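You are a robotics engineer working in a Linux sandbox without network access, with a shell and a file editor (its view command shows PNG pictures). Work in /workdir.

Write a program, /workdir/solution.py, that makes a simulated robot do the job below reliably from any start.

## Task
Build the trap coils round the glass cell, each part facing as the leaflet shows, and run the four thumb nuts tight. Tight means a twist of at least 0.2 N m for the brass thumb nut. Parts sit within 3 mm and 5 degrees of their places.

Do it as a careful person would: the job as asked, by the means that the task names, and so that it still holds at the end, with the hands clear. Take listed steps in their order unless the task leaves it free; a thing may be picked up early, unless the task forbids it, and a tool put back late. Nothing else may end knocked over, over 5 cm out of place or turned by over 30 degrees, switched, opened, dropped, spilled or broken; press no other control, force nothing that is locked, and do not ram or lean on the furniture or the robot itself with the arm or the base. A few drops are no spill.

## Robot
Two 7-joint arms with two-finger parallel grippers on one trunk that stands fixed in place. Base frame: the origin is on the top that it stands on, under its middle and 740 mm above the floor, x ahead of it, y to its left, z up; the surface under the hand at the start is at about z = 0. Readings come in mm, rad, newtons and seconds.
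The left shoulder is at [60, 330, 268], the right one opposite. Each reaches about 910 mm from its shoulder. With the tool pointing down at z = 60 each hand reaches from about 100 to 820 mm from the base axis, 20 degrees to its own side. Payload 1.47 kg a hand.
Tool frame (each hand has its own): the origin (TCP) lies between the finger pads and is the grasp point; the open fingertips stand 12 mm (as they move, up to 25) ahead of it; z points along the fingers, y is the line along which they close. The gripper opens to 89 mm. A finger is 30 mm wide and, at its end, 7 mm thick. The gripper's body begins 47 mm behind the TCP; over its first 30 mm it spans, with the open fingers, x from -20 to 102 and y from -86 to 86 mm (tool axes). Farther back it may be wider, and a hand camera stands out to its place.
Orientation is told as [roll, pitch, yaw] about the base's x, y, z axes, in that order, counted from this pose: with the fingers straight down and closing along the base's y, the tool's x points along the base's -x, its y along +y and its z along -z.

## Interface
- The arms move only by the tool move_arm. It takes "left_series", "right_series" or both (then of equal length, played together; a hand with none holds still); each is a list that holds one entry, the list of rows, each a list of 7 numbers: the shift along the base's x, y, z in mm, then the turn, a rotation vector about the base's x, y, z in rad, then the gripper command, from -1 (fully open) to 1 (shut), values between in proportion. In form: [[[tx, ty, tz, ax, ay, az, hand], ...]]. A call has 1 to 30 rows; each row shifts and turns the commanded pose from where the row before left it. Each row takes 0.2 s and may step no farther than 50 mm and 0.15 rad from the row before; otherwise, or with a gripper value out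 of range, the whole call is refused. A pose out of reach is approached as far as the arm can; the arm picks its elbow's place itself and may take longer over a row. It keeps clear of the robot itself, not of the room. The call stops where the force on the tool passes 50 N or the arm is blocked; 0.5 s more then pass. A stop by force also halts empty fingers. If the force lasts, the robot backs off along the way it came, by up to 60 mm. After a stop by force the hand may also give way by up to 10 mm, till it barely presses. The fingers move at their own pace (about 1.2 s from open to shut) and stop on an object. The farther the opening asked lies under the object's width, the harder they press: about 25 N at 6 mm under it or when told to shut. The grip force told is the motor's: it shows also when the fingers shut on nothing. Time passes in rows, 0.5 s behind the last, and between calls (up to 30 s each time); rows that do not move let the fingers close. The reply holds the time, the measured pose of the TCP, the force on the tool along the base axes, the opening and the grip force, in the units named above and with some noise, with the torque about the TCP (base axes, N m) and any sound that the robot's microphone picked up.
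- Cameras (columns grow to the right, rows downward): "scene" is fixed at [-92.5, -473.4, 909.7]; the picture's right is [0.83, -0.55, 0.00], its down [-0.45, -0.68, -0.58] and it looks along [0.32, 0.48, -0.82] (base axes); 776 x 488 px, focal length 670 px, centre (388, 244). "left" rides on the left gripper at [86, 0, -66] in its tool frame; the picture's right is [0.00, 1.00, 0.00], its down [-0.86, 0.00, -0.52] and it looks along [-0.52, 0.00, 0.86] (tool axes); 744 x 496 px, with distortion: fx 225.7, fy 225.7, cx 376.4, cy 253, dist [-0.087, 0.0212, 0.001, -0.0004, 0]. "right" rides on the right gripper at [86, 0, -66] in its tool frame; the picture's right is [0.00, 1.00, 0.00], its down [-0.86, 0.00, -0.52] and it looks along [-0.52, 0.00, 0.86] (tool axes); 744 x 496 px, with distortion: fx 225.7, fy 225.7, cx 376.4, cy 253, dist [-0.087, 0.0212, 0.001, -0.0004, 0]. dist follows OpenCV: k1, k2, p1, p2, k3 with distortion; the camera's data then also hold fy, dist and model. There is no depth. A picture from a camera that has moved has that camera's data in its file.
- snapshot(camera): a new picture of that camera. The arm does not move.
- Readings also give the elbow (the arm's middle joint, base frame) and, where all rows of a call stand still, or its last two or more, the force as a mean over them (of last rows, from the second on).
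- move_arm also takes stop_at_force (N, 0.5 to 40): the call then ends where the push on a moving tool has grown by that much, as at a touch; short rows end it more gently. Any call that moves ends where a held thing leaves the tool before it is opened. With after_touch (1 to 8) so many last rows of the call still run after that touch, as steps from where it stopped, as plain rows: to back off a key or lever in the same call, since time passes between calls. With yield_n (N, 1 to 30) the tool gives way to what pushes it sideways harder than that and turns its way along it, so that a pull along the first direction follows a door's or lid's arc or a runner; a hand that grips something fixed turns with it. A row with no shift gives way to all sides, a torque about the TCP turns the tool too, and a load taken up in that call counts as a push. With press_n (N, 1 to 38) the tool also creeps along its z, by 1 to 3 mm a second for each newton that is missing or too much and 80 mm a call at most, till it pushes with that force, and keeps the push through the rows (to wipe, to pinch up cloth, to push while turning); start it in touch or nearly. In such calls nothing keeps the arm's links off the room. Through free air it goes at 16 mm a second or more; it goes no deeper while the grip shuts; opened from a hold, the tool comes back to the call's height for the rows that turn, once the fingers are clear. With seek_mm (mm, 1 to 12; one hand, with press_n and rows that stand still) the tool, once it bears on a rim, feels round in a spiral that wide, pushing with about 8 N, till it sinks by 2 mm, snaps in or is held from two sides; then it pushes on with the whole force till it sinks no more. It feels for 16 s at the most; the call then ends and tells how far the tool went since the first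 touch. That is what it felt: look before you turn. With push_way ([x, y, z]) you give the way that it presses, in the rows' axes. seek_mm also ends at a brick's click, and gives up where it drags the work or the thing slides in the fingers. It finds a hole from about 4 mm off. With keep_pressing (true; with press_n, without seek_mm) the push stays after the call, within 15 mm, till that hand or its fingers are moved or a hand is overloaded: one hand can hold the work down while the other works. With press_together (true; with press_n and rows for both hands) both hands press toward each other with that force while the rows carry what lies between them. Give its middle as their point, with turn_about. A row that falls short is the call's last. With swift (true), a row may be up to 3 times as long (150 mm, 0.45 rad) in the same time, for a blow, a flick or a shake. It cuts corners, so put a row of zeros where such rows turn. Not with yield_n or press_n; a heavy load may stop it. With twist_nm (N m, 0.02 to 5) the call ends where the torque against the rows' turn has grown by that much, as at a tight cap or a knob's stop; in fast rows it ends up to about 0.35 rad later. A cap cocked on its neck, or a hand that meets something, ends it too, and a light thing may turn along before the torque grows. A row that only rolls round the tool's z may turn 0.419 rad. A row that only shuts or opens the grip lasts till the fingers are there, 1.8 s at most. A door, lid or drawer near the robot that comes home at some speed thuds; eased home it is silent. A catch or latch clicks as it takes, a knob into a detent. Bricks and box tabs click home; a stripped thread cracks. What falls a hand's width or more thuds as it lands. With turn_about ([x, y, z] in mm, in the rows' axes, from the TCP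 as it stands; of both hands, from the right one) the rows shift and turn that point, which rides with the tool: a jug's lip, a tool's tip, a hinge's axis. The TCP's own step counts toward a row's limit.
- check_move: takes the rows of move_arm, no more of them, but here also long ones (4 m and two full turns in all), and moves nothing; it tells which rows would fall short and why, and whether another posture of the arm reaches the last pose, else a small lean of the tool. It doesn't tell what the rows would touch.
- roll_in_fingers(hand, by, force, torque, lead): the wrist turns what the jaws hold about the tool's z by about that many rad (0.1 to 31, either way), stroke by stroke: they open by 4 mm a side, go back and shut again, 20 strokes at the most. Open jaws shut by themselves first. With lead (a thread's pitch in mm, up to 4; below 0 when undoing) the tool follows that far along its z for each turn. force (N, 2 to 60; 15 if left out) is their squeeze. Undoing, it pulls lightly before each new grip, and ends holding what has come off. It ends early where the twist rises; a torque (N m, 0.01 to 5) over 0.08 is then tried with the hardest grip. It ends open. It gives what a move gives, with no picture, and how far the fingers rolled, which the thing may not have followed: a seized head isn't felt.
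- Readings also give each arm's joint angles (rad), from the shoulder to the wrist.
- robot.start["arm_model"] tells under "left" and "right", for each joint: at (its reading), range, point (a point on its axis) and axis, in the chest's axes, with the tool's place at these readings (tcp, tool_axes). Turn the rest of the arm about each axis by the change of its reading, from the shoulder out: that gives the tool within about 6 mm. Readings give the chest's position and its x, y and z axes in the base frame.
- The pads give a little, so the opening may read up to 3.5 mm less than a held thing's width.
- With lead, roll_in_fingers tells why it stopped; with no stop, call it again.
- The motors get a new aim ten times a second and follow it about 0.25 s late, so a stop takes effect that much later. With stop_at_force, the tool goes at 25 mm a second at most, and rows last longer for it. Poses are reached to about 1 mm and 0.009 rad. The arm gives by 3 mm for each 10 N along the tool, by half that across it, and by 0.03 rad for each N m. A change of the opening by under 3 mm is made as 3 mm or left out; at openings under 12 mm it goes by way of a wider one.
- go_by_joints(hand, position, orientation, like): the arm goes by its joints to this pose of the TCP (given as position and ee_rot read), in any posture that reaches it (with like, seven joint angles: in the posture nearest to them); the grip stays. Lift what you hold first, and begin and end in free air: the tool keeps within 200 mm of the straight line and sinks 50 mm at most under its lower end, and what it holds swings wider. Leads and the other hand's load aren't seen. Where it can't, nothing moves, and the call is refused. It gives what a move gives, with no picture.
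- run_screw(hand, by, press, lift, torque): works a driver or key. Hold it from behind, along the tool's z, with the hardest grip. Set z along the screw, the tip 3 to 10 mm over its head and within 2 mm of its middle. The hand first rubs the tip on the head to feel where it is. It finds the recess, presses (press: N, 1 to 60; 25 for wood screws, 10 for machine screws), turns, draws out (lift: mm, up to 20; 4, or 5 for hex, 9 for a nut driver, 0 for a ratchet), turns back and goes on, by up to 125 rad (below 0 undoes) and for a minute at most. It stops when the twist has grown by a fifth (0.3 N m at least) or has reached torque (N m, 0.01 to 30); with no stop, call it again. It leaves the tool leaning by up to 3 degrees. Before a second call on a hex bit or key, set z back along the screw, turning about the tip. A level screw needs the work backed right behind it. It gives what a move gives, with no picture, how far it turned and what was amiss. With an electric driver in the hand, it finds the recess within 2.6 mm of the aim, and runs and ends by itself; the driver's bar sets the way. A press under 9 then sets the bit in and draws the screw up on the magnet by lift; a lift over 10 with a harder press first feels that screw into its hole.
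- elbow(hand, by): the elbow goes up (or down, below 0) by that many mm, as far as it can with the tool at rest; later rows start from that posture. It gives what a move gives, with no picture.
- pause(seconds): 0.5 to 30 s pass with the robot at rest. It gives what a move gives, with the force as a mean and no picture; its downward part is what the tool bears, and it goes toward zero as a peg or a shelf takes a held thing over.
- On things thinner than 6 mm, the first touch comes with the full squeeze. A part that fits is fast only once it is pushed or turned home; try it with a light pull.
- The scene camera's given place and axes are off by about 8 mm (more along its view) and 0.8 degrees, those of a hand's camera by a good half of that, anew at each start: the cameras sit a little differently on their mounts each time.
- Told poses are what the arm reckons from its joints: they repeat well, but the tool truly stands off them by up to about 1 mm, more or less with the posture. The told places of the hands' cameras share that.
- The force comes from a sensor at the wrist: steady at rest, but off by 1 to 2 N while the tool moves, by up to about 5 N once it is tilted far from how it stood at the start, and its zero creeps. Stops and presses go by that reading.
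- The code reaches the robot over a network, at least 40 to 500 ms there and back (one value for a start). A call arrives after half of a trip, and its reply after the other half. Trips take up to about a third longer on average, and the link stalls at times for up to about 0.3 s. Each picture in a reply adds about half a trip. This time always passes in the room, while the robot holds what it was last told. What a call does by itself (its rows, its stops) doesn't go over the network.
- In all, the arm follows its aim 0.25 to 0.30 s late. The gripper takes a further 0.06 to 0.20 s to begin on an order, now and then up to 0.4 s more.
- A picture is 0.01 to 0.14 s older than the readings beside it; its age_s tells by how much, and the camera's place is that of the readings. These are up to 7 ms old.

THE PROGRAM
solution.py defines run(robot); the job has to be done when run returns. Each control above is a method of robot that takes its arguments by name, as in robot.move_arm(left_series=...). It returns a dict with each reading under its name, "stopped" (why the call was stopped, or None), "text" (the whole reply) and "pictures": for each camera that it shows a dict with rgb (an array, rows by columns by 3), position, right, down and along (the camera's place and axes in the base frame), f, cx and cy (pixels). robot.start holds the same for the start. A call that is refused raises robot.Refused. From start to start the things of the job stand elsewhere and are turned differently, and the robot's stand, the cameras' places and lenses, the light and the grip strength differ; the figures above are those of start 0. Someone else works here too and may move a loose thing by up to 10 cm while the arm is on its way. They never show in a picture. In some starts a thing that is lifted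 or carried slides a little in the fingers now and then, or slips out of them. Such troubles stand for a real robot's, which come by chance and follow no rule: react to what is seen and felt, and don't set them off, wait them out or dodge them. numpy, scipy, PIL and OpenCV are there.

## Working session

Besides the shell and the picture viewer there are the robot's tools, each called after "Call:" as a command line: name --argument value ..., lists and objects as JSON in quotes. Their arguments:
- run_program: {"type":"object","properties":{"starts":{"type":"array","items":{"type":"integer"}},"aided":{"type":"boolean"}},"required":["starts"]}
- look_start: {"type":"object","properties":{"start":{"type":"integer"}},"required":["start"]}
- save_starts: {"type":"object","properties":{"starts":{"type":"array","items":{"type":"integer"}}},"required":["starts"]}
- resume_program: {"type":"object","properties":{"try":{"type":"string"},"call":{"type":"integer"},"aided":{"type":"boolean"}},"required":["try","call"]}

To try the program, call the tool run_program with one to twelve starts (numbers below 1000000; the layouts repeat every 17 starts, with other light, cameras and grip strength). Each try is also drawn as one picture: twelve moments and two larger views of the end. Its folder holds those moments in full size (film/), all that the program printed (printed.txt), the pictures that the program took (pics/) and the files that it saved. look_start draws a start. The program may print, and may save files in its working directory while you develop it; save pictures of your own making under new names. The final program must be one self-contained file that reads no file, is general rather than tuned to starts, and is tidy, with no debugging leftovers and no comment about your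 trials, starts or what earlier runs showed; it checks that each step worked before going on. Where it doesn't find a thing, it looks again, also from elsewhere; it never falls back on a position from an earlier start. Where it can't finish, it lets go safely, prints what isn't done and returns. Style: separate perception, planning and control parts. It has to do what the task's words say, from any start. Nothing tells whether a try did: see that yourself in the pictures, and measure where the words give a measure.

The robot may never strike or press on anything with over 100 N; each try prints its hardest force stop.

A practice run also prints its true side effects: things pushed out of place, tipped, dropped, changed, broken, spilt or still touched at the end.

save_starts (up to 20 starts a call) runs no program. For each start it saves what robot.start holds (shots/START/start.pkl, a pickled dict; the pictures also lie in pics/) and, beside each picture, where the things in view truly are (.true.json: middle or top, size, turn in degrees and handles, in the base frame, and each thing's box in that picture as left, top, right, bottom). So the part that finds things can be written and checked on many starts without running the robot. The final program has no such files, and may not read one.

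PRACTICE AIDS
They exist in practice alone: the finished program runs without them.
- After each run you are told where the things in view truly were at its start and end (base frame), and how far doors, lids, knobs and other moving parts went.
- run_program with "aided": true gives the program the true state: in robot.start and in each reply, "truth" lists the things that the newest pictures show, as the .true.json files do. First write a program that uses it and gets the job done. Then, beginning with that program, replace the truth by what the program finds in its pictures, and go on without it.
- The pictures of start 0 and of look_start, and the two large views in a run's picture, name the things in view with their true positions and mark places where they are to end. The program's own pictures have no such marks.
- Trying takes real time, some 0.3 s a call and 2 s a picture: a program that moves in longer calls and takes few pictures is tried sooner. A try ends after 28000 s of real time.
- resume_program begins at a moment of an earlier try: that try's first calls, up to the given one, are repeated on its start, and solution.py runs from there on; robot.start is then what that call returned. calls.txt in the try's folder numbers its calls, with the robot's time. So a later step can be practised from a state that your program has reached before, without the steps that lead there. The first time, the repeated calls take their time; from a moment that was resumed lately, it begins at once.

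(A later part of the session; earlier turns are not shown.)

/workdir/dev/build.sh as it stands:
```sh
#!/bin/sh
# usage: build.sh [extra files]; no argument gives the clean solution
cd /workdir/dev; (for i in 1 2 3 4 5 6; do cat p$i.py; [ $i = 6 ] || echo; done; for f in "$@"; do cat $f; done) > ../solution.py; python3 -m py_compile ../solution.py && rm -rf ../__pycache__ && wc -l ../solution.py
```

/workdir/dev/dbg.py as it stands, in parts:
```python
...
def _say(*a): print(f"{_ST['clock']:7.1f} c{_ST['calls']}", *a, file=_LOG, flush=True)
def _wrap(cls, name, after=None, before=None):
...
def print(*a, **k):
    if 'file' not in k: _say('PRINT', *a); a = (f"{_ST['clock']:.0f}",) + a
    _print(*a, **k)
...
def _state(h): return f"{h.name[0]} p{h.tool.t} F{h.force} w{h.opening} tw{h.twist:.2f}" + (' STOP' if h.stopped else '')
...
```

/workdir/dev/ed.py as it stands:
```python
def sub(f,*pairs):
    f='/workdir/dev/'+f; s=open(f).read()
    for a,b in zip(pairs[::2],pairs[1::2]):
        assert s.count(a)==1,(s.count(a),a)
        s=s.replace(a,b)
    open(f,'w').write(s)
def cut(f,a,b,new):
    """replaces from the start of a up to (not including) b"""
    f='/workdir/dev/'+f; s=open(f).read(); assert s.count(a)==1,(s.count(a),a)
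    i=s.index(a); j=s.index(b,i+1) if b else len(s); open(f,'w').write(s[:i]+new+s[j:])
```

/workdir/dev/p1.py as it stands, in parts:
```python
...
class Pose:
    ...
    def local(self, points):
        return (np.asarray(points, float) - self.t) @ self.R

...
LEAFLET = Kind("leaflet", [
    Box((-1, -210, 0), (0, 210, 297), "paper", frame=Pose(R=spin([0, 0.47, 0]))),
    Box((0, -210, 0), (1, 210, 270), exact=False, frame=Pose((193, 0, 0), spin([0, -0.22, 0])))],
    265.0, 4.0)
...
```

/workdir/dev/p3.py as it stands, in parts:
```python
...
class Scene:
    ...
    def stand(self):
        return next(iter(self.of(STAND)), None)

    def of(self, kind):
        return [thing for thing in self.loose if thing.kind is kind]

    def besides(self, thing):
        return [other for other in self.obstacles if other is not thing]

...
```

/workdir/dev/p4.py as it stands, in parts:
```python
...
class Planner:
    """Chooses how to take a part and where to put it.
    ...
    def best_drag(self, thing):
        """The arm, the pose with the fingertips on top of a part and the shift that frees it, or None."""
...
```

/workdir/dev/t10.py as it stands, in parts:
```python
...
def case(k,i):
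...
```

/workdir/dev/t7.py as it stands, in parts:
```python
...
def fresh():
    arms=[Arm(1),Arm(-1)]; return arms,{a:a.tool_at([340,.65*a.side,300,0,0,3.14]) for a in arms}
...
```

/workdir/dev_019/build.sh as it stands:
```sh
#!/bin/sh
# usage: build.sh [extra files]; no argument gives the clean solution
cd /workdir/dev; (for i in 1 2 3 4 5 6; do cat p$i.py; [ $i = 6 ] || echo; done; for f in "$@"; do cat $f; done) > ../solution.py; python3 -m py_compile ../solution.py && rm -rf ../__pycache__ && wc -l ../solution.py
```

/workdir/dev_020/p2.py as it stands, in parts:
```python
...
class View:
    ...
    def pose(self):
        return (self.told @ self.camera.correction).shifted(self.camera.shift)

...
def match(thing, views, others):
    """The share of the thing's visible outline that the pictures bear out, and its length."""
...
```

```bash
cd /workdir && sed -n 330,640p dev/p6.py; cat dev/dbg.py dev/quick.py dev/drop.py
```

```text
        raise Setback("there is no way to take it")

    def take(self, hand, move):
        """Looks at the part once more from close by, and takes it."""
        thing, hand.jaws = move.thing, move.hold.jaws
        try:
            pick = self.approach(hand, move)
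            self.close_on(hand, thing, pick)
            self.scene.loose.remove(thing)
            held = hand.tool.inverse() @ thing.pose
            held.t[1] = move.hold.tool.inverse().t[1]
            held = borne(thing.kind, move.hold._replace(tool=held.inverse()), hand.tool)
            hand.load, hand.plumb = Thing(thing.kind, held), along_pads(hand.tool) @ hand.tool.R
            if self.scene.on_stand(thing) or hand.jaws == EAR_JAWS:
                self.ease_off(hand, thing, pick)
        except Setback:
            if thing in self.scene.loose or self.scene.losses(thing):
                hand.arm.failures.append(move.pick)
            raise
        self.place.rise(hand)
        self.check_grip(hand)

    def approach(self, hand, move):
        """Goes over the part and looks. Gives the tool's pose for taking it."""
        thing, points = move.thing, closing(hand.jaws)
        thing.pose = move.pick @ move.hold.tool.inverse()
        hover = hovering(thing, move.pick, hand.jaws)
        over = raised(hover, points, max(LOOK_HEIGHT, thing.top + 15))
        self.place.travel(hand, raised(over, points), hand.jaws.opening)
        if not hand.lower(over.t[2]):
            self.give_up(hand, thing, "something is in the hand's way")
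        self.scene.review(hand.look(), thing)
        if any(lost not in self.scene.sought for lost in self.scene.last_seen):
            raise Setback("things are no longer where they were")
        pick = thing.pose @ move.hold.tool
        if not hand.arm.clearance(pick, points, Relief(self.scene, without=thing)):
            raise Setback("there is no room for the fingers")
        return pick

    def give_up(self, hand, thing, reason):
        """Ends an attempt to take a part. Unless the arm fell short, the part is looked for anew."""
        if hand.fell_short:
            raise Setback("it is out of reach")
        self.scene.lose(thing)
        raise Setback(reason)

    def close_on(self, hand, thing, pick):
        way, hover = way_in(thing, pick, hand.jaws), hovering(thing, pick, hand.jaws)
        hand.settle(hover, [(x, 0, fingertip(hand.jaws.width)) for x in (-15, 15)], 0.4)
        if hand.lower(pick.t @ way + 3, way=way):
            hand.lower(pick.t @ way, step=1.5, way=way)
        try:
            if (hand.tool.t - pick.t) @ way > 2:
                self.give_up(hand, thing, "the fingers came down on something")
            hand.grip(0.0)
            if abs(hand.opening - hand.jaws.width) > 5:
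                hand.grip(hand.jaws.opening)
                self.give_up(hand, thing, "the fingers didn't close on it")
        except Setback:
            hand.lower(max(hover.t @ way, hand.tool.t @ way), force=10.0, way=way)
            raise

    def ease_off(self, hand, thing, pick):
        """Lifts a part gently, and leaves it where it was if it is caught."""
        if not hand.lower(raised(hand.aim, hand.points()).t[2], force=12.0) and hand.holding:
            hand.lower(pick.t[2])
            self.let_go(hand)
            self.scene.last_seen.append(thing)
            raise Setback("it is caught on something")

    def check_grip(self, hand):
        if hand.load is not None and not hand.holding:
            self.scene.last_seen.append(resting(hand.load.kind, hand.carried.middle, 0, 0, 0))
            hand.load = None
            raise Setback("it slipped out of the fingers")

    def bring(self, hand, goal):
        try:
            self.place.travel(hand, goal)
        finally:
            self.check_grip(hand)

    def carry(self, hand, put):
        """Brings the load over that pose and measures how it lies in the fingers."""
        self.bring(hand, raised(put, hand.points()))
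        view = hand.look()
        self.check_grip(hand)
        depth = 2.0 if hand.load.kind in RINGS else 0.05
        part, quality = refit(hand.carried, [view], [], (2, 0.3, depth, 0.003, 0.003, 0.03),
                              (10, 1, 10, 0.03, 0.3, 0.1), hand.tool.R @ axes_with((0, 1, 0), hand.plumb))
        if quality > POOR_MATCH:
            hand.load.pose = hand.tool.inverse() @ part.pose
        return view, quality

    def present(self, hand, step, put):
        """Holds the load over its seat and measures both. Gives the tool's pose for seating it."""
        scene, (view, quality) = self.scene, self.carry(hand, put)
        stand, others = Thing(STAND, scene.stand.pose), scene.besides(scene.stand) + [hand.carried]
        fit(stand, [view], others, (0.06, 0.06, 0, 0, 0, 0.001), (2.5, 1.5, 1, 1))
        if match(stand, [view], others)[0] > POOR_MATCH:
            scene.move_stand(stand.pose)
        seat = scene.stand.pose @ step.seat
        put, hold = aligned(hand.tool, hand.load, seat), hand.hold
        if (quality < POOR_MATCH or not mountable(step.kind, hold)
                or not hand.arm.clearance(put, closing(hold.jaws), Relief(scene, spared=seat.t), -0.5)):
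            raise Setback("it has shifted in the fingers")
        return put

    def insert(self, hand, step, put):
        """Feels the load onto the rods or into the cradle, and measures it anew after each round."""
        depth = step.entry - step.seat.t[2]
        for offsets in CRADLE_FEELERS if step.kind is CELL else ROD_FEELERS:
            put = self.present(hand, step, put)
            entry = put.shifted(depth * UP)
            if step.kind not in RINGS:
                entry = self.sound(hand, entry)
            if entry is not None and self.feel(hand, entry, offsets):
                if (self.nestle if step.kind is CELL else self.slide)(hand, entry.t[2] - depth):
                    return
        self.shaken = True
        raise Setback("it doesn't go on")

    def try_at(self, hand, entry):
        """Lowers the load from just over this pose. Tells how far under it the load comes to bear."""
        keys = hand.load.pose.apply(key_points(hand.load.kind))
        hand.settle(entry.shifted(3 * UP), keys)
        self.check_grip(hand)
        sunk = entry.t[2] - hand.bear_down(entry.t[2] - 7)
        self.check_grip(hand)
        return sunk

    def sound(self, hand, entry):
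        """Touches the rim beside the hole. Gives the pose at which the load truly meets the hole.

        A picture leaves open how far along the line of sight the load is; its height settles that.
        """
        sunk = self.try_at(hand, entry.shifted(5 * entry.R[:, 1]))
        hand.shift((max(sunk, 0) + 3) * UP)
        sight = entry.R @ unit(hand.load.middle - hand.eye)
        along = sunk * sight[2] / (sight[2] ** 2 + 0.1)
        return entry.shifted([-along * sight[0], -along * sight[1], -sunk]) if sunk < 6 else None

    def feel(self, hand, entry, offsets):
        """Tries the load at one offset after the other. Tells whether it sank past the rim."""
        (least, most), opening = SINKING[hand.load.kind], hand.opening
        axes = self.scene.stand.pose.R if hand.load.kind is CELL else about_z(entry.yaw)
        for offset in offsets:
            sunk = self.try_at(hand, entry.shifted(axes @ offset))
            if least < sunk < most:
                return True
            hand.shift((max(sunk, 0) + 3) * UP)
            if not -2.5 < sunk < most or abs(hand.opening - opening) > 1:
                break
        return False

    def slide(self, hand, seated):
        """Slides the load down the rods to that height of the TCP. Tells whether it got near enough."""
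        for _ in range(4):
            if hand.tool.t[2] > seated + 6:
                hand.lower(seated + 4, force=7.0)
            if seated + 1.2 < hand.tool.t[2] <= seated + 8:
                hand.lower(seated - 2, step=1.5, force=4.0)
            if hand.tool.t[2] < seated + 2.5 or not hand.holding:
                return True
            hand.shift(np.append(np.clip(0.15 * hand.force[:2], -1, 1), 2.0))
        return hand.tool.t[2] < seated + 10

    def nestle(self, hand, seated):
        """Draws the cell back against its cradle's wall. Tells whether it then sinks to the floor."""
        back = self.scene.stand.pose.R[:, 1]
        for way in (8.0, 0.6, 0.6, 0.6):
            if hand.tool.t[2] > seated + 1.4:
                hand.shift(0.8 * UP)
                hand.shift(way * back, step=0.6, stop_at_force=4.0)
                hand.bear_down(seated - 2)
                self.check_grip(hand)
        return hand.tool.t[2] <= seated + 1.4

    def run_down(self, hand, foot, grip):
        """Screws down the nut between the jaws, whose underside is at foot.

        Tells how far it was turned and whether it got tight.
        """
        rolled = 0.0
        while rolled < 1.8 * NUT_RUN:
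            more, tight = hand.roll(2 * TURN, grip, NUT_TORQUE, NUT_PITCH)
            rolled += more
            if tight or hand.stopped or more < 1:
                return rolled, tight
            height = max(foot[2] - NUT_PITCH * rolled / TURN, NUT_TIGHT)
            hand.settle(on_nut(foot[0], foot[1], height, hand.tool.yaw + math.pi), [(0, 0, 20)])
        return rolled, False

    def let_go(self, hand):
        hand.grip(hand.jaws.opening)
        hand.load = None
        self.place.rise(hand)

    def inspect(self, hand, part, good):
        """Measures a part that the hand has just left, from more sides if it doesn't seem good."""
        hand.shift(25 * UP)
        views, others = [hand.look()], self.scene.besides(part)
        spreads = (1, 1, 3 if part.kind is NUT else 0.3, 0, 0, 0.02), (5, 5, 10, 0.1, 0.1, 0.1)
        seen, quality = refit(part, views, others, *spreads)
        if quality < FAIR_MATCH or not good(seen):
            poses = self.place.poses_round(hand, part.pose.t * [1, 1, 0], 190.0, 30.0, THREE_SIDES)
            seen, quality = refit(part, views + self.place.views_from(hand, poses), others, *spreads)
        return seen, quality

    def confirm(self, hand, step):
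        """Checks in a picture that the part sits on its seat."""
        seat = self.scene.stand.pose @ step.seat
        guess = Thing(step.kind, Pose((*seat.t[:2], NUT_TIGHT)) if step.kind is NUT else seat)
        part, quality = self.inspect(hand, guess, lambda seen: sits(seen, seat))
        self.shaken |= quality < NO_MATCH or not sits(part, seat)
        if quality < NO_MATCH:
            self.scene.last_seen.append(resting(step.kind, part.middle, 0, 0, 0))
            raise Setback("it is not on its seat")
        if not sits(part, seat):
            self.scene.loose.append(part)
            raise Setback("it doesn't sit right")
        if step.kind is NUT:
            guess.pose.t[2] = max(part.pose.t[2], NUT_TIGHT)
        self.scene.mounted.append(guess)

    def tighten(self, nut):
        """Tries a nut once more, now that all are on. Tells whether it is down and tight."""
        way = self.planner(NUT).best_reach(nut)
        if way is None:
            raise Setback("there is no way to get at it")
        hand, tool = self.hand_of(way[0]), way[1]
        hand.jaws = JAWS[NUT]
        try:
            self.place.travel(hand, raised(tool, closing(hand.jaws)), hand.jaws.opening)
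        except Setback:
            hand.arm.failures.append(tool)
            raise
        hand.settle(tool.shifted(12 * UP), [(0, 0, 20)])
        if not hand.lower(tool.t[2], step=1.5):
            raise Setback("the fingers came down on something")
        _, tight = self.run_down(hand, nut.pose.t, TIGHTENING_GRIP)
        self.let_go(hand)
        nut.pose.t[2] = NUT_TIGHT
        seen, quality = self.inspect(hand, nut, lambda seen: seen.pose.t[2] < NUT_TIGHT + 2)
        nut.pose.t[2] = max(seen.pose.t[2], NUT_TIGHT)
        return tight and quality > NO_MATCH and nut.pose.t[2] < NUT_TIGHT + 2.5

    def set_down(self, hand, put, rest):
        """Lays the load on the table in that pose and lets it go."""
        if hand.jaws == EAR_JAWS:
            self.lay_out(hand, rest)
            return
        self.carry(hand, put)
        put = raised(aligned(hand.tool, hand.load, rest), hand.points(), 0.0)
        hand.follow([raised(put, hand.points())])
        if hand.lower(put.t[2] + 8):
            hand.lower(put.t[2] - 4, step=1.5, force=3.0)
        self.check_grip(hand)
        off = hand.carried.pose.t - rest.t
        self.scene.loose.append(Thing(hand.load.kind, rest.shifted(off * [1, 1, 0])))
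        self.let_go(hand)

    def lay_out(self, hand, rest):
        """Stands a hanging ring on the table and leans it over to that pose, where it is sought anew."""
        ring = Thing(hand.load.kind, rest)
        top, *arc = [rest @ laying(ring.kind, hand.hold, slope)
                     for slope in np.linspace(QUARTER, LAID_SLOPE, 9)]
        self.bring(hand, top.shifted(TRAVEL_HEIGHT * UP))
        if hand.lower(top.t[2] + 10):
            hand.lower(top.t[2] - 10, step=1.5, force=3.0)
        self.check_grip(hand)
        off = hand.aim.t - top.t - UP
        hand.follow([pose.shifted(off) for pose in arc], step=5.0, stop_at_force=20.0)
        self.scene.last_seen.append(ring)
        self.let_go(hand)

    def free_hands(self):
        """Puts down on a bare spot whatever a hand still holds."""
        for hand in self.hands:
            self.check_grip(hand)
            if hand.load is not None:
                self.place.rise(hand)
                way = self.planner(hand.load.kind).best_relay(hand.arm, hand.hold, hand.tool.t)
                if way is None:
                    raise Setback("there is no place to put it down")
                hand.arm.failures.append(way[0])
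                self.set_down(hand, *way)

    def stand_back(self):
        """Leaves the hands empty and clear of the work, whatever has gone before."""
        with suppress(Setback, self.robot.Refused):
            self.free_hands()
        for hand in sorted(self.hands, key=lambda hand: hand in self.place.parked):
            with suppress(Setback, self.robot.Refused):
                if hand.holding:
                    hand.lower(hand.tool.t[2] - hand.carried.points[:, 2].min() - 4, force=4.0)
                    self.let_go(hand)
                self.place.park(hand)


def run(robot):
    builder = Builder(robot)
    try:
        builder.build()
        print("The trap coils are built and the four thumb nuts are tight.")
    except (Setback, robot.Refused) as reason:
        print(f"Not finished, since {reason}. Not done: {', '.join(builder.undone())}.")
    finally:
        builder.stand_back()


# ---- debug hooks (development only)
import pickle, time, functools, sys, os, resource
np.set_printoptions(precision=2, suppress=True, linewidth=200)
_LOG = open('log.txt', 'w'); _ST = {'clock': 0.0, 'n': 0, 'calls': 0, 'truth': None}
def _say(*a): print(f"{_ST['clock']:7.1f} c{_ST['calls']}", *a, file=_LOG, flush=True)
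def _wrap(cls, name, after=None, before=None):
    f = getattr(cls, name) if cls else globals()[name]
    @functools.wraps(f)
    def g(*a, **k):
        b = before(*a, **k) if before else None
        r = f(*a, **k)
        if after: after(r, b, *a, **k)
        return r
    setattr(cls, name, g) if cls else globals().__setitem__(name, g)
_print = print
def print(*a, **k):
    if 'file' not in k: _say('PRINT', *a); a = (f"{_ST['clock']:.0f}",) + a
    _print(*a, **k)
class _Robot:
    def __init__(s, r): s.r = r; s.start = r.start; s.Refused = r.Refused
    def __getattr__(s, n):
        def call(**k):
            try: rep = getattr(s.r, n)(**k)
            except s.r.Refused as e: _say('REFUSED', n, e); raise
            _ST['calls'] += 1; _ST['clock'] = rep.get('clock', _ST['clock']); _ST['rep'] = rep
            if n == 'snapshot': _ST['pic'] = rep['pictures'][k['camera']]; _ST['truth'] = rep.get('truth')
            if n == 'check_move' and any('fall' in x for x in rep): _say('CHECK', [v[:150] for x, v in rep.items() if 'fall' in x])
            if n != 'snapshot' and n != 'check_move':
                odd = {x: v for x, v in rep.items() if ('reach' in x or not x.startswith(('left', 'right', 'chest', 'stopped'))) and x not in ('arm_model', 'truth', 'clock', 'text', 'pictures', 'taken', 'fingers rolled', 'strokes') and not (x.startswith('touch') and 'stop_at_force' in k)}
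                st = rep.get('stopped')
                odd = {x: v for x, v in odd.items() if 'stops so far' not in x}
                if odd or (st and not ('stop_at_force' in k and ('touch' in st or 'as much as was asked' in st)) and 'torque asked' not in st): _say('  ODD', n, st, odd)
            return rep
        return call
def _state(h): return f"{h.name[0]} p{h.tool.t} F{h.force} w{h.opening} tw{h.twist:.2f}" + (' STOP' if h.stopped else '')
def _look(v, b, h):
    p = dict(_ST['pic']); p['rgb'] = cv2.imencode('.png', p['rgb'])[1]; v.index = _ST['n']; _ST['n'] += 1
    os.makedirs('views', exist_ok=True)
    sc = _ST['b'].scene
    pickle.dump(dict(pic=p, name=h.name, tool=(h.tool.t, h.tool.R), opening=h.opening, corr=(h.camera.correction.t, h.camera.correction.R), shift=h.camera.shift,
                     load=h.load and (h.load.kind.name, h.load.pose.t, h.load.pose.R), loose=[(t.kind.name, t.pose.t, t.pose.R) for t in sc.loose],
                     mounted=[(t.kind.name, t.pose.t, t.pose.R) for t in sc.mounted], truth=_ST['truth'], clock=_ST['clock']), open(f'views/{v.index}.pkl', 'wb'))
    _say(f'  view {v.index}', _state(h))
_wrap(Hand, 'look', _look)
_wrap(Hand, 'lower', lambda r, b, h, z, **k: _say(f'  lower {z:.1f}', _state(h)))
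_wrap(Hand, 'grip', lambda r, b, h, w: _say(f'  grip {w}', _state(h)))
_wrap(Hand, 'roll', lambda r, b, h, *a: _say('  roll', r, _state(h), 'tilt', round(math.pi - h.tool.tilt, 3)))
_wrap(Hand, 'settle', lambda r, b, h, goal, keys, *a: _say('  settle', _ST['calls'] - b, f"miss {np.hypot(*(goal.apply(keys) - h.tool.apply(keys)).T[:2]).max():.2f}", _state(h)), lambda *a: _ST['calls'])
def _refit(r, b, thing, views, others, tight, loose, axes=None):
    ax = thing.pose.R if axes is None else axes
    _say(f'  refit {sys._getframe(2).f_code.co_name} {thing.kind.name} q{r[1]:.2f} d{(r[0].pose.t - thing.pose.t) @ ax} r{spin_of(r[0].pose.R @ thing.pose.R.T) @ ax * 1000}')
_wrap(None, 'refit', _refit)
def _review(r, b, sc, view, target):
    _say('  review', ' | '.join(f"{'*' if t is target else ''}{t.kind.name} {'LOST' if t not in sc.loose else (t.middle - m)[:2]} q{match(t, [view], sc.things)[0]:.2f}" for t, m in b if flat_distance(m, target.middle) < 160))
_wrap(Scene, 'review', _review, lambda sc, *a: [(t, t.middle) for t in sc.loose if t.kind in JAWS])
def _search(r, b, sc, views, *a):
    _say('SEARCH', [v.index for v in views], 'MISSING', [k.name for k in STOCK if sc.missing(k)], ' | '.join(f"{t.kind.name} {t.middle.round()} t{math.degrees(t.pose.tilt):.0f}" for t in sc.loose if t not in b))
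_wrap(Scene, 'search', _search, lambda sc, *a: list(sc.loose))
_wrap(Workplace, 'gauge', lambda r, b, w, h, *a: _say('GAUGE', h.name, h.camera.correction.t, spin_of(h.camera.correction.R) * 1000, 'shift', h.camera.shift, 'offset', h.offset, 'stand', w.scene.stand.pose.t, math.degrees(w.scene.stand.pose.yaw)))
_wrap(Builder, 'choose', lambda m, b, *a: _say('MOVE', m.thing.kind.name, m.thing.middle, 'arm', m.arm.side, 'seat' if m.rest is None else f'relay {m.rest.t} t{math.degrees(m.rest.tilt):.0f}', f'from t{math.degrees(m.thing.pose.tilt):.0f} w{m.hold.jaws.width} roll{m.pick.R[2, 1]:.2f}', 'lean', round(180 - math.degrees(m.pick.tilt)), round(180 - math.degrees(m.put.tilt)), f'twist {m.arm.polar(m.pick)[5]:.1f} {m.arm.polar(m.put)[5]:.1f} D{m.arm.stretch(m.pick):.0f}'))
_wrap(Builder, 'present', lambda put, b, s, h, step, p: _say(f'INSERT {step.kind.name} seated {put.t} entry {put.t[2] + step.entry - step.seat.t[2]:.1f}'))
_wrap(Builder, 'try_at', lambda r, b, s, h, entry: _say(f'  TRY {sys._getframe(2).f_code.co_name} {entry.t} sunk {r:.2f}'))
_wrap(Builder, 'slide', lambda r, b, s, h, z: _say(f'  SLIDE {r} {h.tool.t[2] - z:.2f}'))
_wrap(Builder, 'nestle', lambda r, b, s, h, z: _say(f'  NESTLE {r} {h.tool.t[2] - z:.2f} moved {((h.tool.t - b) @ s.scene.stand.pose.R)}'), lambda s, h, z: h.tool.t)
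_wrap(Hand, 'bear_down', lambda r, b, h, z: _say(f'  bear {r:.2f}', _state(h)))
_wrap(Builder, 'run_down', lambda r, b, *a: _say('RUNDOWN', sys._getframe(2).f_code.co_name, r))
_wrap(Builder, '__init__', lambda r, b, s, robot: _ST.update(b=s))
import fcntl, ctypes, gc
def _lock(*a, **k):
    f = open('/tmp/heavy.lock' + str(os.getpid() % 2), 'w'); fcntl.flock(f, fcntl.LOCK_EX); return f
def _unlock(r, f, *a, **k):
    gc.collect()
    try: ctypes.CDLL(None).malloc_trim(0)
    except Exception: pass
    f.close()
_wrap(Scene, 'search', _unlock, _lock); _wrap(None, 'rough_rings', _unlock, _lock)
_run = run
def run(robot):
    cv2.setNumThreads(1)
    _run(_Robot(robot))
    _say('END cpu', round(time.process_time()), 'rss', resource.getrusage(resource.RUSAGE_SELF).ru_maxrss // 1024)

# ---- development only: leave out the slow screwing
Builder.run_down = lambda self, hand, foot, grip: (38.0, True)
Builder.tighten = lambda self, nut: True

# ---- development only: lets carried parts fall, to exercise the recovery
_rng = np.random.default_rng(); _DROP = {'rows': None, 'n': 0}
_close_on = Builder.close_on
def _close(self, hand, thing, pick):
    _close_on(self, hand, thing, pick)
    p = DROP_CHANCE.get(thing.kind.name, 0.25) * (0.3 if self.scene.losses(thing) or _DROP.get('last') == len(self.scene.mounted) else 1)
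    _DROP['rows'] = int(_rng.integers(4, 30)) if _rng.random() < p else None
    if _DROP['rows']: _DROP['last'] = len(self.scene.mounted)
Builder.close_on = _close
DROP_CHANCE = {'glass cell': 0.3, 'red coil': 0.4, 'blue coil': 0.4}
_getattr = _Robot.__getattr__
def _dropping(s, n):
    call = _getattr(s, n)
    if n != 'move_arm': return call
    def move(**k):
        key = next(x for x in k if x.endswith('series')); rows = k[key][0]; hand = next(h for h in _ST['b'].hands if key.startswith(h.name))
        if _DROP['rows'] is None or hand.load is None or 'stop_at_force' in k:
            if 'stop_at_force' in k and hand.load is not None: _DROP['rows'] = None
            return call(**k)
        if len(rows) < _DROP['rows']:
            _DROP['rows'] -= len(rows); return call(**k)
        rows = rows[:_DROP['rows']]; _DROP['rows'] = None
        call(**{key: [rows]}); call(**{key: [[[0] * 6 + [1 - 2 * (hand.jaws.opening + 6) / FULL_OPENING]]]})
        rep = dict(call(**{key: [[[0] * 6 + [1]]]})); rep['stopped'] = 'dropped on purpose'
        _say('DROPPED', hand.load.kind.name, rep[hand.name + '_position'], 'S', _ST['b'].scene.stand.pose.local(rep[hand.name + '_position']))
        return rep
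    return move
_Robot.__getattr__ = _dropping
```

```bash
cd /workdir && python3 - <<'E'
exec(open('/workdir/dev/ed.py').read())
s=open('dev/dbg.py').read()
s=s.replace("_wrap(Builder, 'choose', lambda m, b, *a: _say('MOVE',","_wrap(Builder, 'choose', lambda m, b, *a: _say('MOVE none') if m is None else _say('MOVE',")
s=s.replace("_wrap(Builder, '__init__'","""_wrap(Planner, 'best_drag', lambda r, b, p, t: _say('DRAG', t.kind.name, t.middle, r and (r[0].side, r[1].t, round(180 - math.degrees(r[1].tilt)), r[2])))
_wrap(Builder, 'lay_out', lambda r, b, s, h, rest: _say('LAID', rest.t, _state(h)))
def _audit(r, b, sc, views):
    _say('AUDIT', [v.index for v in views], 'stand moved', sc.stand.pose.t - b[0].t, round(math.degrees(sc.stand.pose.yaw - b[0].yaw), 2), ' | '.join(f"{t.kind.name} {'LOST ' * (t not in sc.mounted)}{match(t, views, sc.besides(t))[0]:.2f}/{match(t, views, sc.besides(t))[1]}" for t in b[1]))
_wrap(Scene, 'audit', _audit, lambda sc, views: (sc.stand.pose, list(sc.mounted)))
_wrap(Builder, '__init__'""")
open('dev/dbg.py','w').write(s)
E
cat dev/t7.py dev/t10.py dev/t11.py; cat dev/lv.py
```

```text
import sys,time,pickle,resource
exec(''.join(open(f'/workdir/dev/p{i}.py').read() for i in (1,2,3,4)))
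np.set_printoptions(precision=0,suppress=True,linewidth=170)
K={k.name:k for k in (*STOCK,ROBOT_BODY)}
def scene(n):
    s=Scene(); s.loose=[Thing(K[a],Pose(t,R)) for a,t,R in pickle.load(open(f'/tmp/scene{n}.pkl','rb')) if a!='robot']; s.table=Region(*pickle.load(open(f'/tmp/table{n}.pkl','rb'))); return s
def do_step(s,step,arms,cur,out,things=None,verbose=False):
        seat=s.stand.pose@step.seat
        for att in range(25):
            t0=time.time(); P=Planner(arms,s,step.kind); m=P.best_move(things or s.of(step.kind),seat); dt=time.time()-t0
            if m is None: out.append(f'NONE {step.kind.name} {[(t.middle,round(t.pose.tilt,2)) for t in things or s.of(step.kind)]} {dt:.0f}s'); s.loose.remove((things or s.of(step.kind))[0]); s.mounted.append(Thing(step.kind,seat)); return False
            rel=Relief(s,m.thing); hold=borne(step.kind,m.hold,m.pick); seated=m.rest is None; end=Thing(step.kind,m.rest); hp=closing(m.hold.jaws)
            a=m.arm; pts=np.vstack([hp,hold.apply(step.kind.points)])
            r1=a.route(cur[a],3.14,raised(m.pick,hp),hp,Relief(s)); r2=a.route(raised(m.pick,pts),3.14,raised(m.put,pts),pts,rel); cur[a]=raised(m.put,pts)
            c=[a.clearance(m.pick,hp,rel),a.clearance(m.put,hp,Relief(s,spared=seat.t) if seated else rel)]; l=[round(180-math.degrees(p.tilt)) for p in (m.pick,m.put)]
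            if verbose or not seated or min(c)<4 or max(l)>15 or not r1 or not r2: out.append(f"{step.kind.name} {m.thing.middle} t{math.degrees(m.thing.pose.tilt):.0f} {'L' if a.side>0 else 'R'} w{m.hold.jaws.width} clear{c} lean{l} roll{m.pick.R[2,1]:.2f} D{a.stretch(m.pick):.0f} {'' if seated else 'RELAY '+str(end.middle)+' t%d'%math.degrees(end.pose.tilt)} {'' if r1 and r2 else 'NOROUTE'+str((bool(r1),bool(r2)))} {dt:.0f}s")
            if not r1 or not r2: a.failures.append(m.pick); continue
            s.loose.remove(m.thing)
            if seated: s.mounted.append(Thing(step.kind,seat)); return True
            s.loose.append(end)
            if end.pose.tilt>.1: a.failures.append(m.put)
            if things: things=[end]
        out.append('LOOP '+step.kind.name); return False
def fresh():
    arms=[Arm(1),Arm(-1)]; return arms,{a:a.tool_at([340,.65*a.side,300,0,0,3.14]) for a in arms}
def play(s):
    arms,cur=fresh(); out=[]
    for step in STEPS: do_step(s,step,arms,cur,out)
    for nut in s.mounted[-4:]:
        nut.pose.t[2]=NUT_TIGHT
        if Planner(arms,s,NUT).best_reach(nut) is None: out.append('NO REACH')
    return out
if __name__=='__main__':
  t0=time.time(); print({k.name:len(holds(k)) for k in PARTS},time.time()-t0)
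  for n in [int(a) for a in sys.argv[1:]]:
    t0=time.time(); out=play(scene(n))
    print(n,f'{time.time()-t0:.0f}s'); [print('    ',o) for o in out]
import sys
exec(open('/workdir/dev/t7.py').read().split("if __name__")[0])
D=pickle.load(open('/workdir/dev/drops.pkl','rb')); LAY=[0,1,2,3,4,5,6,7,8,9,10,11,12,13,14,16]
def case(k,i):
    s=scene(LAY[(i+3*k)%16]); kind=STEPS[k].kind
    for st in STEPS[:k]:
        s.loose.remove(s.of(st.kind)[0]); s.mounted.append(Thing(st.kind,s.stand.pose@st.seat))
    s.loose.remove(s.of(kind)[0]); th=Thing(kind,s.stand.pose@Pose(*D[k][i]))
    if kind is PLATE and th.pose.tilt>QUARTER: th.pose=th.pose@Pose().turned([math.pi,0,0],kind.middle)
    if kind is SPACER and th.pose.tilt>QUARTER: th.pose=th.pose@Pose().turned([math.pi,0,0],kind.middle)
    for o in list(s.loose):
        if o.kind in PARTS and flat_distance(o.middle,th.middle)<o.kind.size+kind.size-15 and th.points[:,2].min()<15: s.loose.remove(o)
    s.loose.append(th); return s,th
def threaded(s,th):
    r=[]
    for x,y in RODS:
        p=th.pose.local(s.stand.pose.apply([(x,y,z) for z in range(21,114)])); p=p[(p[:,2]>0)&(p[:,2]<th.kind.height)]
        if len(p) and np.hypot(*p.T[:2]).min()<18: r.append('B')
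        elif len(p) and min(np.hypot(*(p[:,:2]-e).T).min() for e in RODS)<4: r.append('e')
    return ''.join(r)
exec(open('/workdir/dev/t10.py').read())
for k in map(int,sys.argv[1].split(',')):
    bad=[];t0=time.time();rel=0;N=int(sys.argv[2])
    for i in range(N):
        s,th=case(k,i); out=[]; arms,cur=fresh(); d=f"#{i} t{math.degrees(th.pose.tilt):.0f} S{s.stand.pose.local(th.middle)}{threaded(s,th) if th.kind in RINGS else ''}"
        ok=do_step(s,STEPS[k],arms,cur,out,[th]); rel+=sum('RELAY' in o and 'NOROUTE' not in o for o in out)
        if not ok: bad.append(d+('' if len(out)==1 else f' after {len(out)-1}: '+out[-1][:60]))
    print(k,STEPS[k].kind.name,'failed',len(bad),'of',N,'relays',rel,f'{time.time()-t0:.0f}s\n   ','; '.join(bad),flush=True)
import sys,time,pickle,glob,re,os
sys.path.insert(0,"/workdir/dev")
exec(''.join(open(f'/workdir/dev/p{i}.py').read() for i in (1,2,3,4)))
from cam import save,tile
np.set_printoptions(precision=2,suppress=True,linewidth=170)
K={k.name:k for k in (*STOCK,ROBOT_BODY)}
NAME={'coil stand':(STAND,(0,-21,-57)),'copper cooling plate':(PLATE,(6.2,0,-4)),'red coil':(RED_COIL,(-4.2,0,-9.5)),'blue coil':(BLUE_COIL,(-4.2,0,-9.5)),'glass vacuum cell':(CELL,(0,35.5,-22)),'black spacer':(SPACER,(0,0,-29)),'brass thumb nut':(NUT,(0,0,-7.5)),'peg board':(BOARD,(0,0,-12))}
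def truths(T):
    out=[]
    for t in T or []:
        if t['name'] in NAME:
            k,o=NAME[t['name']]; R=about_z(math.radians(t['yaw'])); th=Thing(k,Pose(np.array(t['centre'])+R@o,R)); th.tilt=t['tilt']; th.raw=t; out.append(th)
    return out
def folder(s): return s if isinstance(s,str) else sorted(glob.glob(f'/workdir/runs/*_start{s}'))[-1]
def nviews(s): return len(glob.glob(folder(s)+'/views/*.pkl'))
def raw(s,i): return pickle.load(open(f'{folder(s)}/views/{i}.pkl','rb'))
_cams={}
def cams(s):
    if s not in _cams:
        c={}
        for i in range(nviews(s)-1,-1,-1):
            d=raw(s,i)
            if d['name'] not in c:
                c[d['name']]=k=Camera(); k.correction=Pose(*d['corr']); k.shift=d['shift']
            if len(c)==2: break
        _cams[s]=c
    return _cams[s]
def lv(s,i):
    d=raw(s,i); p=dict(d['pic']); p['rgb']=cv2.imdecode(p['rgb'],1)
    v=View(p,cams(s)[d['name']],Pose(*d['tool']),d['opening']); v.raw=p['rgb']; v.index=i; v.name=d['name']; v.clock=d.get('clock')
    mk=lambda x: Thing(K[x[0]],Pose(x[1],x[2]))
    v.loose=[mk(x) for x in d['loose']]; v.mounted=[mk(x) for x in d['mounted']]; v.load=d['load'] and mk(d['load']); v.truth=truths(d.get('truth'))
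    v.carried=v.load and Thing(v.load.kind,v.tool@v.load.pose)
    return v
def overlay(v,things,centre,half=60,k=4,others=(),gain=1.0,gamma=1.0):
    u=v.project(centre); im=cv2.warpAffine((255*np.clip(v.raw/255*gain,0,1)**gamma).astype(np.uint8),np.array([[k,0,k*(half-u[0])],[0,k,k*(half-u[1])]]),(int(2*half*k),int(2*half*k)),flags=cv2.INTER_CUBIC)
    for t in things:
        P,_,_=outline(t,v,others,False)
        for p in v.project(P): cv2.circle(im,(int(round(k*(p[0]-u[0]+half))),int(round(k*(p[1]-u[1]+half)))),1,(0,255,0),-1)
    return im
def show(ims,n): save('/workdir/pics/t.png',tile(ims,n))
def of(things,kind,near=None):
    c=[t for t in things if t.kind is kind]
    return None if not c else c[0] if near is None else min(c,key=lambda t:np.linalg.norm(t.middle-near))
```

```bash
cd /workdir && (time python3 dev/t7.py 0 1 2 3 4 5 6 7 > /tmp/o1.txt 2>&1 &  time python3 dev/t7.py 8 9 10 11 12 13 14 16 > /tmp/o2.txt 2>&1; wait) 2>&1 | grep real; cat /tmp/o1.txt /tmp/o2.txt
```

```text
real	0m58.323s
real	1m2.452s
{'copper plate': 926, 'red coil': 778, 'blue coil': 762, 'glass cell': 1136, 'spacer': 413, 'thumb nut': 819} 4.025946617126465
0 8s
     spacer [ 399. -336.    8.] t90 R w15.2 clear[8, 16] lean[60, 30] roll0.00 D360 RELAY [ 405. -375.   29.] t0  2s
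     thumb nut [ 235. -306.   11.] t43 R w25.2 clear[8, 16] lean[43, 0] roll0.00 D146 RELAY [ 240. -105.    7.] t0  1s
1 6s
     thumb nut [  90. -225.    8.] t0 R w25.2 clear[8, 16] lean[15, 15] roll0.00 D106 RELAY [150. -75.   8.] t0  1s
2 7s
     spacer [ 273. -424.    7.] t89 R w15.2 clear[8, 16] lean[59, 30] roll0.00 D232 RELAY [ 420. -390.   29.] t0  2s
3 7s
     thumb nut [ 164. -299.    8.] t0 R w25.2 clear[8, 16] lean[15, 15] roll0.00 D108 RELAY [ 330. -375.    8.] t0  2s
4 6s
     thumb nut [ 128. -226.    8.] t0 R w25.2 clear[16, 16] lean[15, 15] roll0.00 D121 RELAY [ 210. -105.    8.] t0  1s
5 6s
     thumb nut [ 135. -431.    8.] t0 R w25.2 clear[16, 16] lean[15, 15] roll0.00 D122 RELAY [ 330. -300.    8.] t0  0s
6 8s
     thumb nut [ 196. -290.    8.] t0 R w25.2 clear[16, 16] lean[15, 15] roll0.00 D139 RELAY [ 210. -105.    8.] t0  1s
     thumb nut [ 454. -244.   11.] t43 R w25.2 clear[8, 16] lean[28, 15] roll0.00 D462 RELAY [ 435. -105.    8.] t0  1s
7 5s
{'copper plate': 926, 'red coil': 778, 'blue coil': 762, 'glass cell': 1136, 'spacer': 413, 'thumb nut': 819} 4.067920684814453
8 8s
     thumb nut [ 171. -221.    8.] t0 R w25.2 clear[16, 16] lean[15, 15] roll0.00 D145 RELAY [150. -75.   8.] t0  1s
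     thumb nut [  91. -232.    8.] t0 R w25.2 clear[16, 16] lean[30, 30] roll0.00 D168 RELAY [150. -75.   7.] t0  2s
9 7s
     spacer [ 156. -313.   29.] t0 R w15.2 clear[16, 8] lean[30, 30] roll0.00 D170   2s
10 6s
     spacer [ 133. -405.   29.] t0 R w15.2 clear[16, 8] lean[30, 30] roll0.00 D177   1s
11 5s
     glass cell [219. 315.  22.] t0 L w30.0 clear[16, 16] lean[30, 30] roll0.00 D123   0s
12 7s
     thumb nut [ 293. -160.   11.] t43 L w25.2 clear[8, 16] lean[43, 0] roll0.00 D334 RELAY [300. -75.   8.] t0  1s
13 8s
     spacer [ 485. -294.    8.] t90 R w15.2 clear[16, 16] lean[30, 60] roll0.00 D499 RELAY [ 270. -150.   29.] t0  2s
     thumb nut [87. -9.  8.] t0 L w25.2 clear[16, 16] lean[15, 15] roll0.00 D293 RELAY [150. -15.   8.] t0  1s
14 5s
     thumb nut [ 125. -435.    8.] t0 R w25.2 clear[16, 16] lean[15, 15] roll0.00 D121 RELAY [ 330. -300.    8.] t0  0s
16 11s
     spacer [ -10. -237.   29.] t0 R w15.2 clear[16, 8] lean[15, 15] roll0.00 D123  NOROUTE(False, False) 1s
     spacer [ -10. -237.   29.] t0 R w15.2 clear[8, 8] lean[15, 15] roll0.00 D120  NOROUTE(False, False) 2s
     thumb nut [   5. -189.    8.] t0 R w25.2 clear[16, 16] lean[15, 15] roll0.00 D148 RELAY [ 240. -120.    8.] t0  1s
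```

```bash
cd /workdir && (timeout 560 python3 dev/t11.py 0,1 40 > /tmp/o1.txt 2>&1 &  timeout 560 python3 dev/t11.py 7,8 40 > /tmp/o2.txt 2>&1; wait); cat /tmp/o1.txt /tmp/o2.txt
```

```text
0 copper plate failed 4 of 40 relays 32 20s
    #4 t67 S[-18. -22.  68.]; #27 t58 S[-35.  11.  65.]; #32 t0 S[183.  33.   4.]; #38 t90 S[  60. -119.   49.]
1 red coil failed 4 of 40 relays 36 21s
    #4 t104 S[-20. -23.  74.]; #14 t137 S[-5.  6. 66.]; #29 t180 S[198. -54.   9.]; #37 t139 S[-11.  -7.  65.]
7 blue coil failed 5 of 40 relays 34 20s
    #4 t94 S[-64.  -2.  71.]; #25 t180 S[-156.  104.    9.]; #28 t63 S[ 53. -74.  44.]; #36 t76 S[  4. 116.  47.]; #39 t180 S[-153.  -37.    9.]
8 copper plate failed 1 of 40 relays 35 22s
    #5 t61 S[-42.  41.  84.]B
```

```bash
cd /workdir && cat > /tmp/a.py <<'E'
exec(open('/workdir/dev/t10.py').read())
for k,i in [(0,4),(0,27),(0,32),(0,38),(1,4),(1,14),(1,29),(1,37),(7,4),(7,25),(7,28),(7,36),(7,39),(8,5)]:
    s,th=case(k,i); arms,cur=fresh(); t0=time.time()
    lf=s.of(LEAFLET)[0]
    w=Planner(arms,s,th.kind).best_drag(th)
    print(k,i,th.middle,'tilt',round(math.degrees(th.pose.tilt)),'leaflet-local',lf.pose.local(th.middle),'stand',s.stand.pose.t,'far',s.table.far,'drag',w and (w[0].side,w[1].t,w[2]),f'{time.time()-t0:.0f}s')
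E
python3 /tmp/a.py
```

```text
0 4 [341. 115.  68.] tilt 67 leaflet-local [-185.   24.   68.] stand [364.  97.   0.] far 730.0 drag (-1, array([316.,  97., 124.]), array([-61., -35.,   0.])) 1s
0 27 [340. 121.  65.] tilt 58 leaflet-local [-185.   33.   65.] stand [338.  85.   0.] far 718.0 drag (1, array([334., 126., 118.]), array([ 0., 70.,  0.])) 0s
0 32 [563.  91.   4.] tilt 0 leaflet-local [ 50. -20.   4.] stand [377.  88.   0.] far 722.0 drag None 0s
0 38 [199.  43.  49.] tilt 90 leaflet-local [-328.  -47.   49.] stand [313. 112.   0.] far 722.0 drag (1, array([200.,  41., 117.]), array([-70.,   0.,   0.])) 1s
1 4 [232. 160.  74.] tilt 104 leaflet-local [-231.  -10.   74.] stand [255. 140.   0.] far 682.0 drag (-1, array([231., 162., 144.]), array([ 61., -35.,   0.])) 1s
1 14 [326. 202.  66.] tilt 137 leaflet-local [-184.  -41.   66.] stand [320. 197.   0.] far 714.0 drag (1, array([331., 241., 135.]), array([ 0., 70.,  0.])) 1s
1 29 [564.   3.   9.] tilt 180 leaflet-local [  48. -109.    9.] stand [377.  88.   0.] far 722.0 drag None 0s
1 37 [ 298. -100.   65.] tilt 139 leaflet-local [-228.   11.   65.] stand [ 306. -110.    0.] far 730.0 drag (-1, array([297., -94., 116.]), array([ 0., 70.,  0.])) 1s
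7 4 [336. 129.  71.] tilt 94 leaflet-local [-188.   15.   71.] stand [371.  76.   0.] far 726.0 drag (1, array([336., 129., 154.]), array([ 0., 70.,  0.])) 1s
7 25 [ 504. -170.    9.] tilt 180 leaflet-local [  4. -78.   9.] stand [346. -71.   0.] far 726.0 drag (1, array([ 478., -140.,   33.]), array([-35., -61.,   0.])) 0s
7 28 [249. 141.  44.] tilt 63 leaflet-local [-259. -105.   44.] stand [320. 197.   0.] far 714.0 drag (1, array([259., 147., 112.]), array([-35., -61.,   0.])) 1s
7 36 [472. 136.  47.] tilt 76 leaflet-local [-52.  21.  47.] stand [371.  76.   0.] far 726.0 drag (1, array([471., 134., 116.]), array([ 0., 70.,  0.])) 1s
7 39 [513. 172.   9.] tilt 180 leaflet-local [ -8. 120.   9.] stand [362. 128.   0.] far 730.0 drag (1, array([495., 176.,  33.]), array([-35.,  61.,   0.])) 0s
8 5 [449.  61.  84.] tilt 61 leaflet-local [-76. -29.  84.] stand [418. 111.   0.] far 730.0 drag (1, array([438.,  75., 149.]), array([70.,  0.,  0.])) 1s
```

```bash
cd /workdir && sh dev/build.sh dbg.py
```

```text
2401 ../solution.py
```

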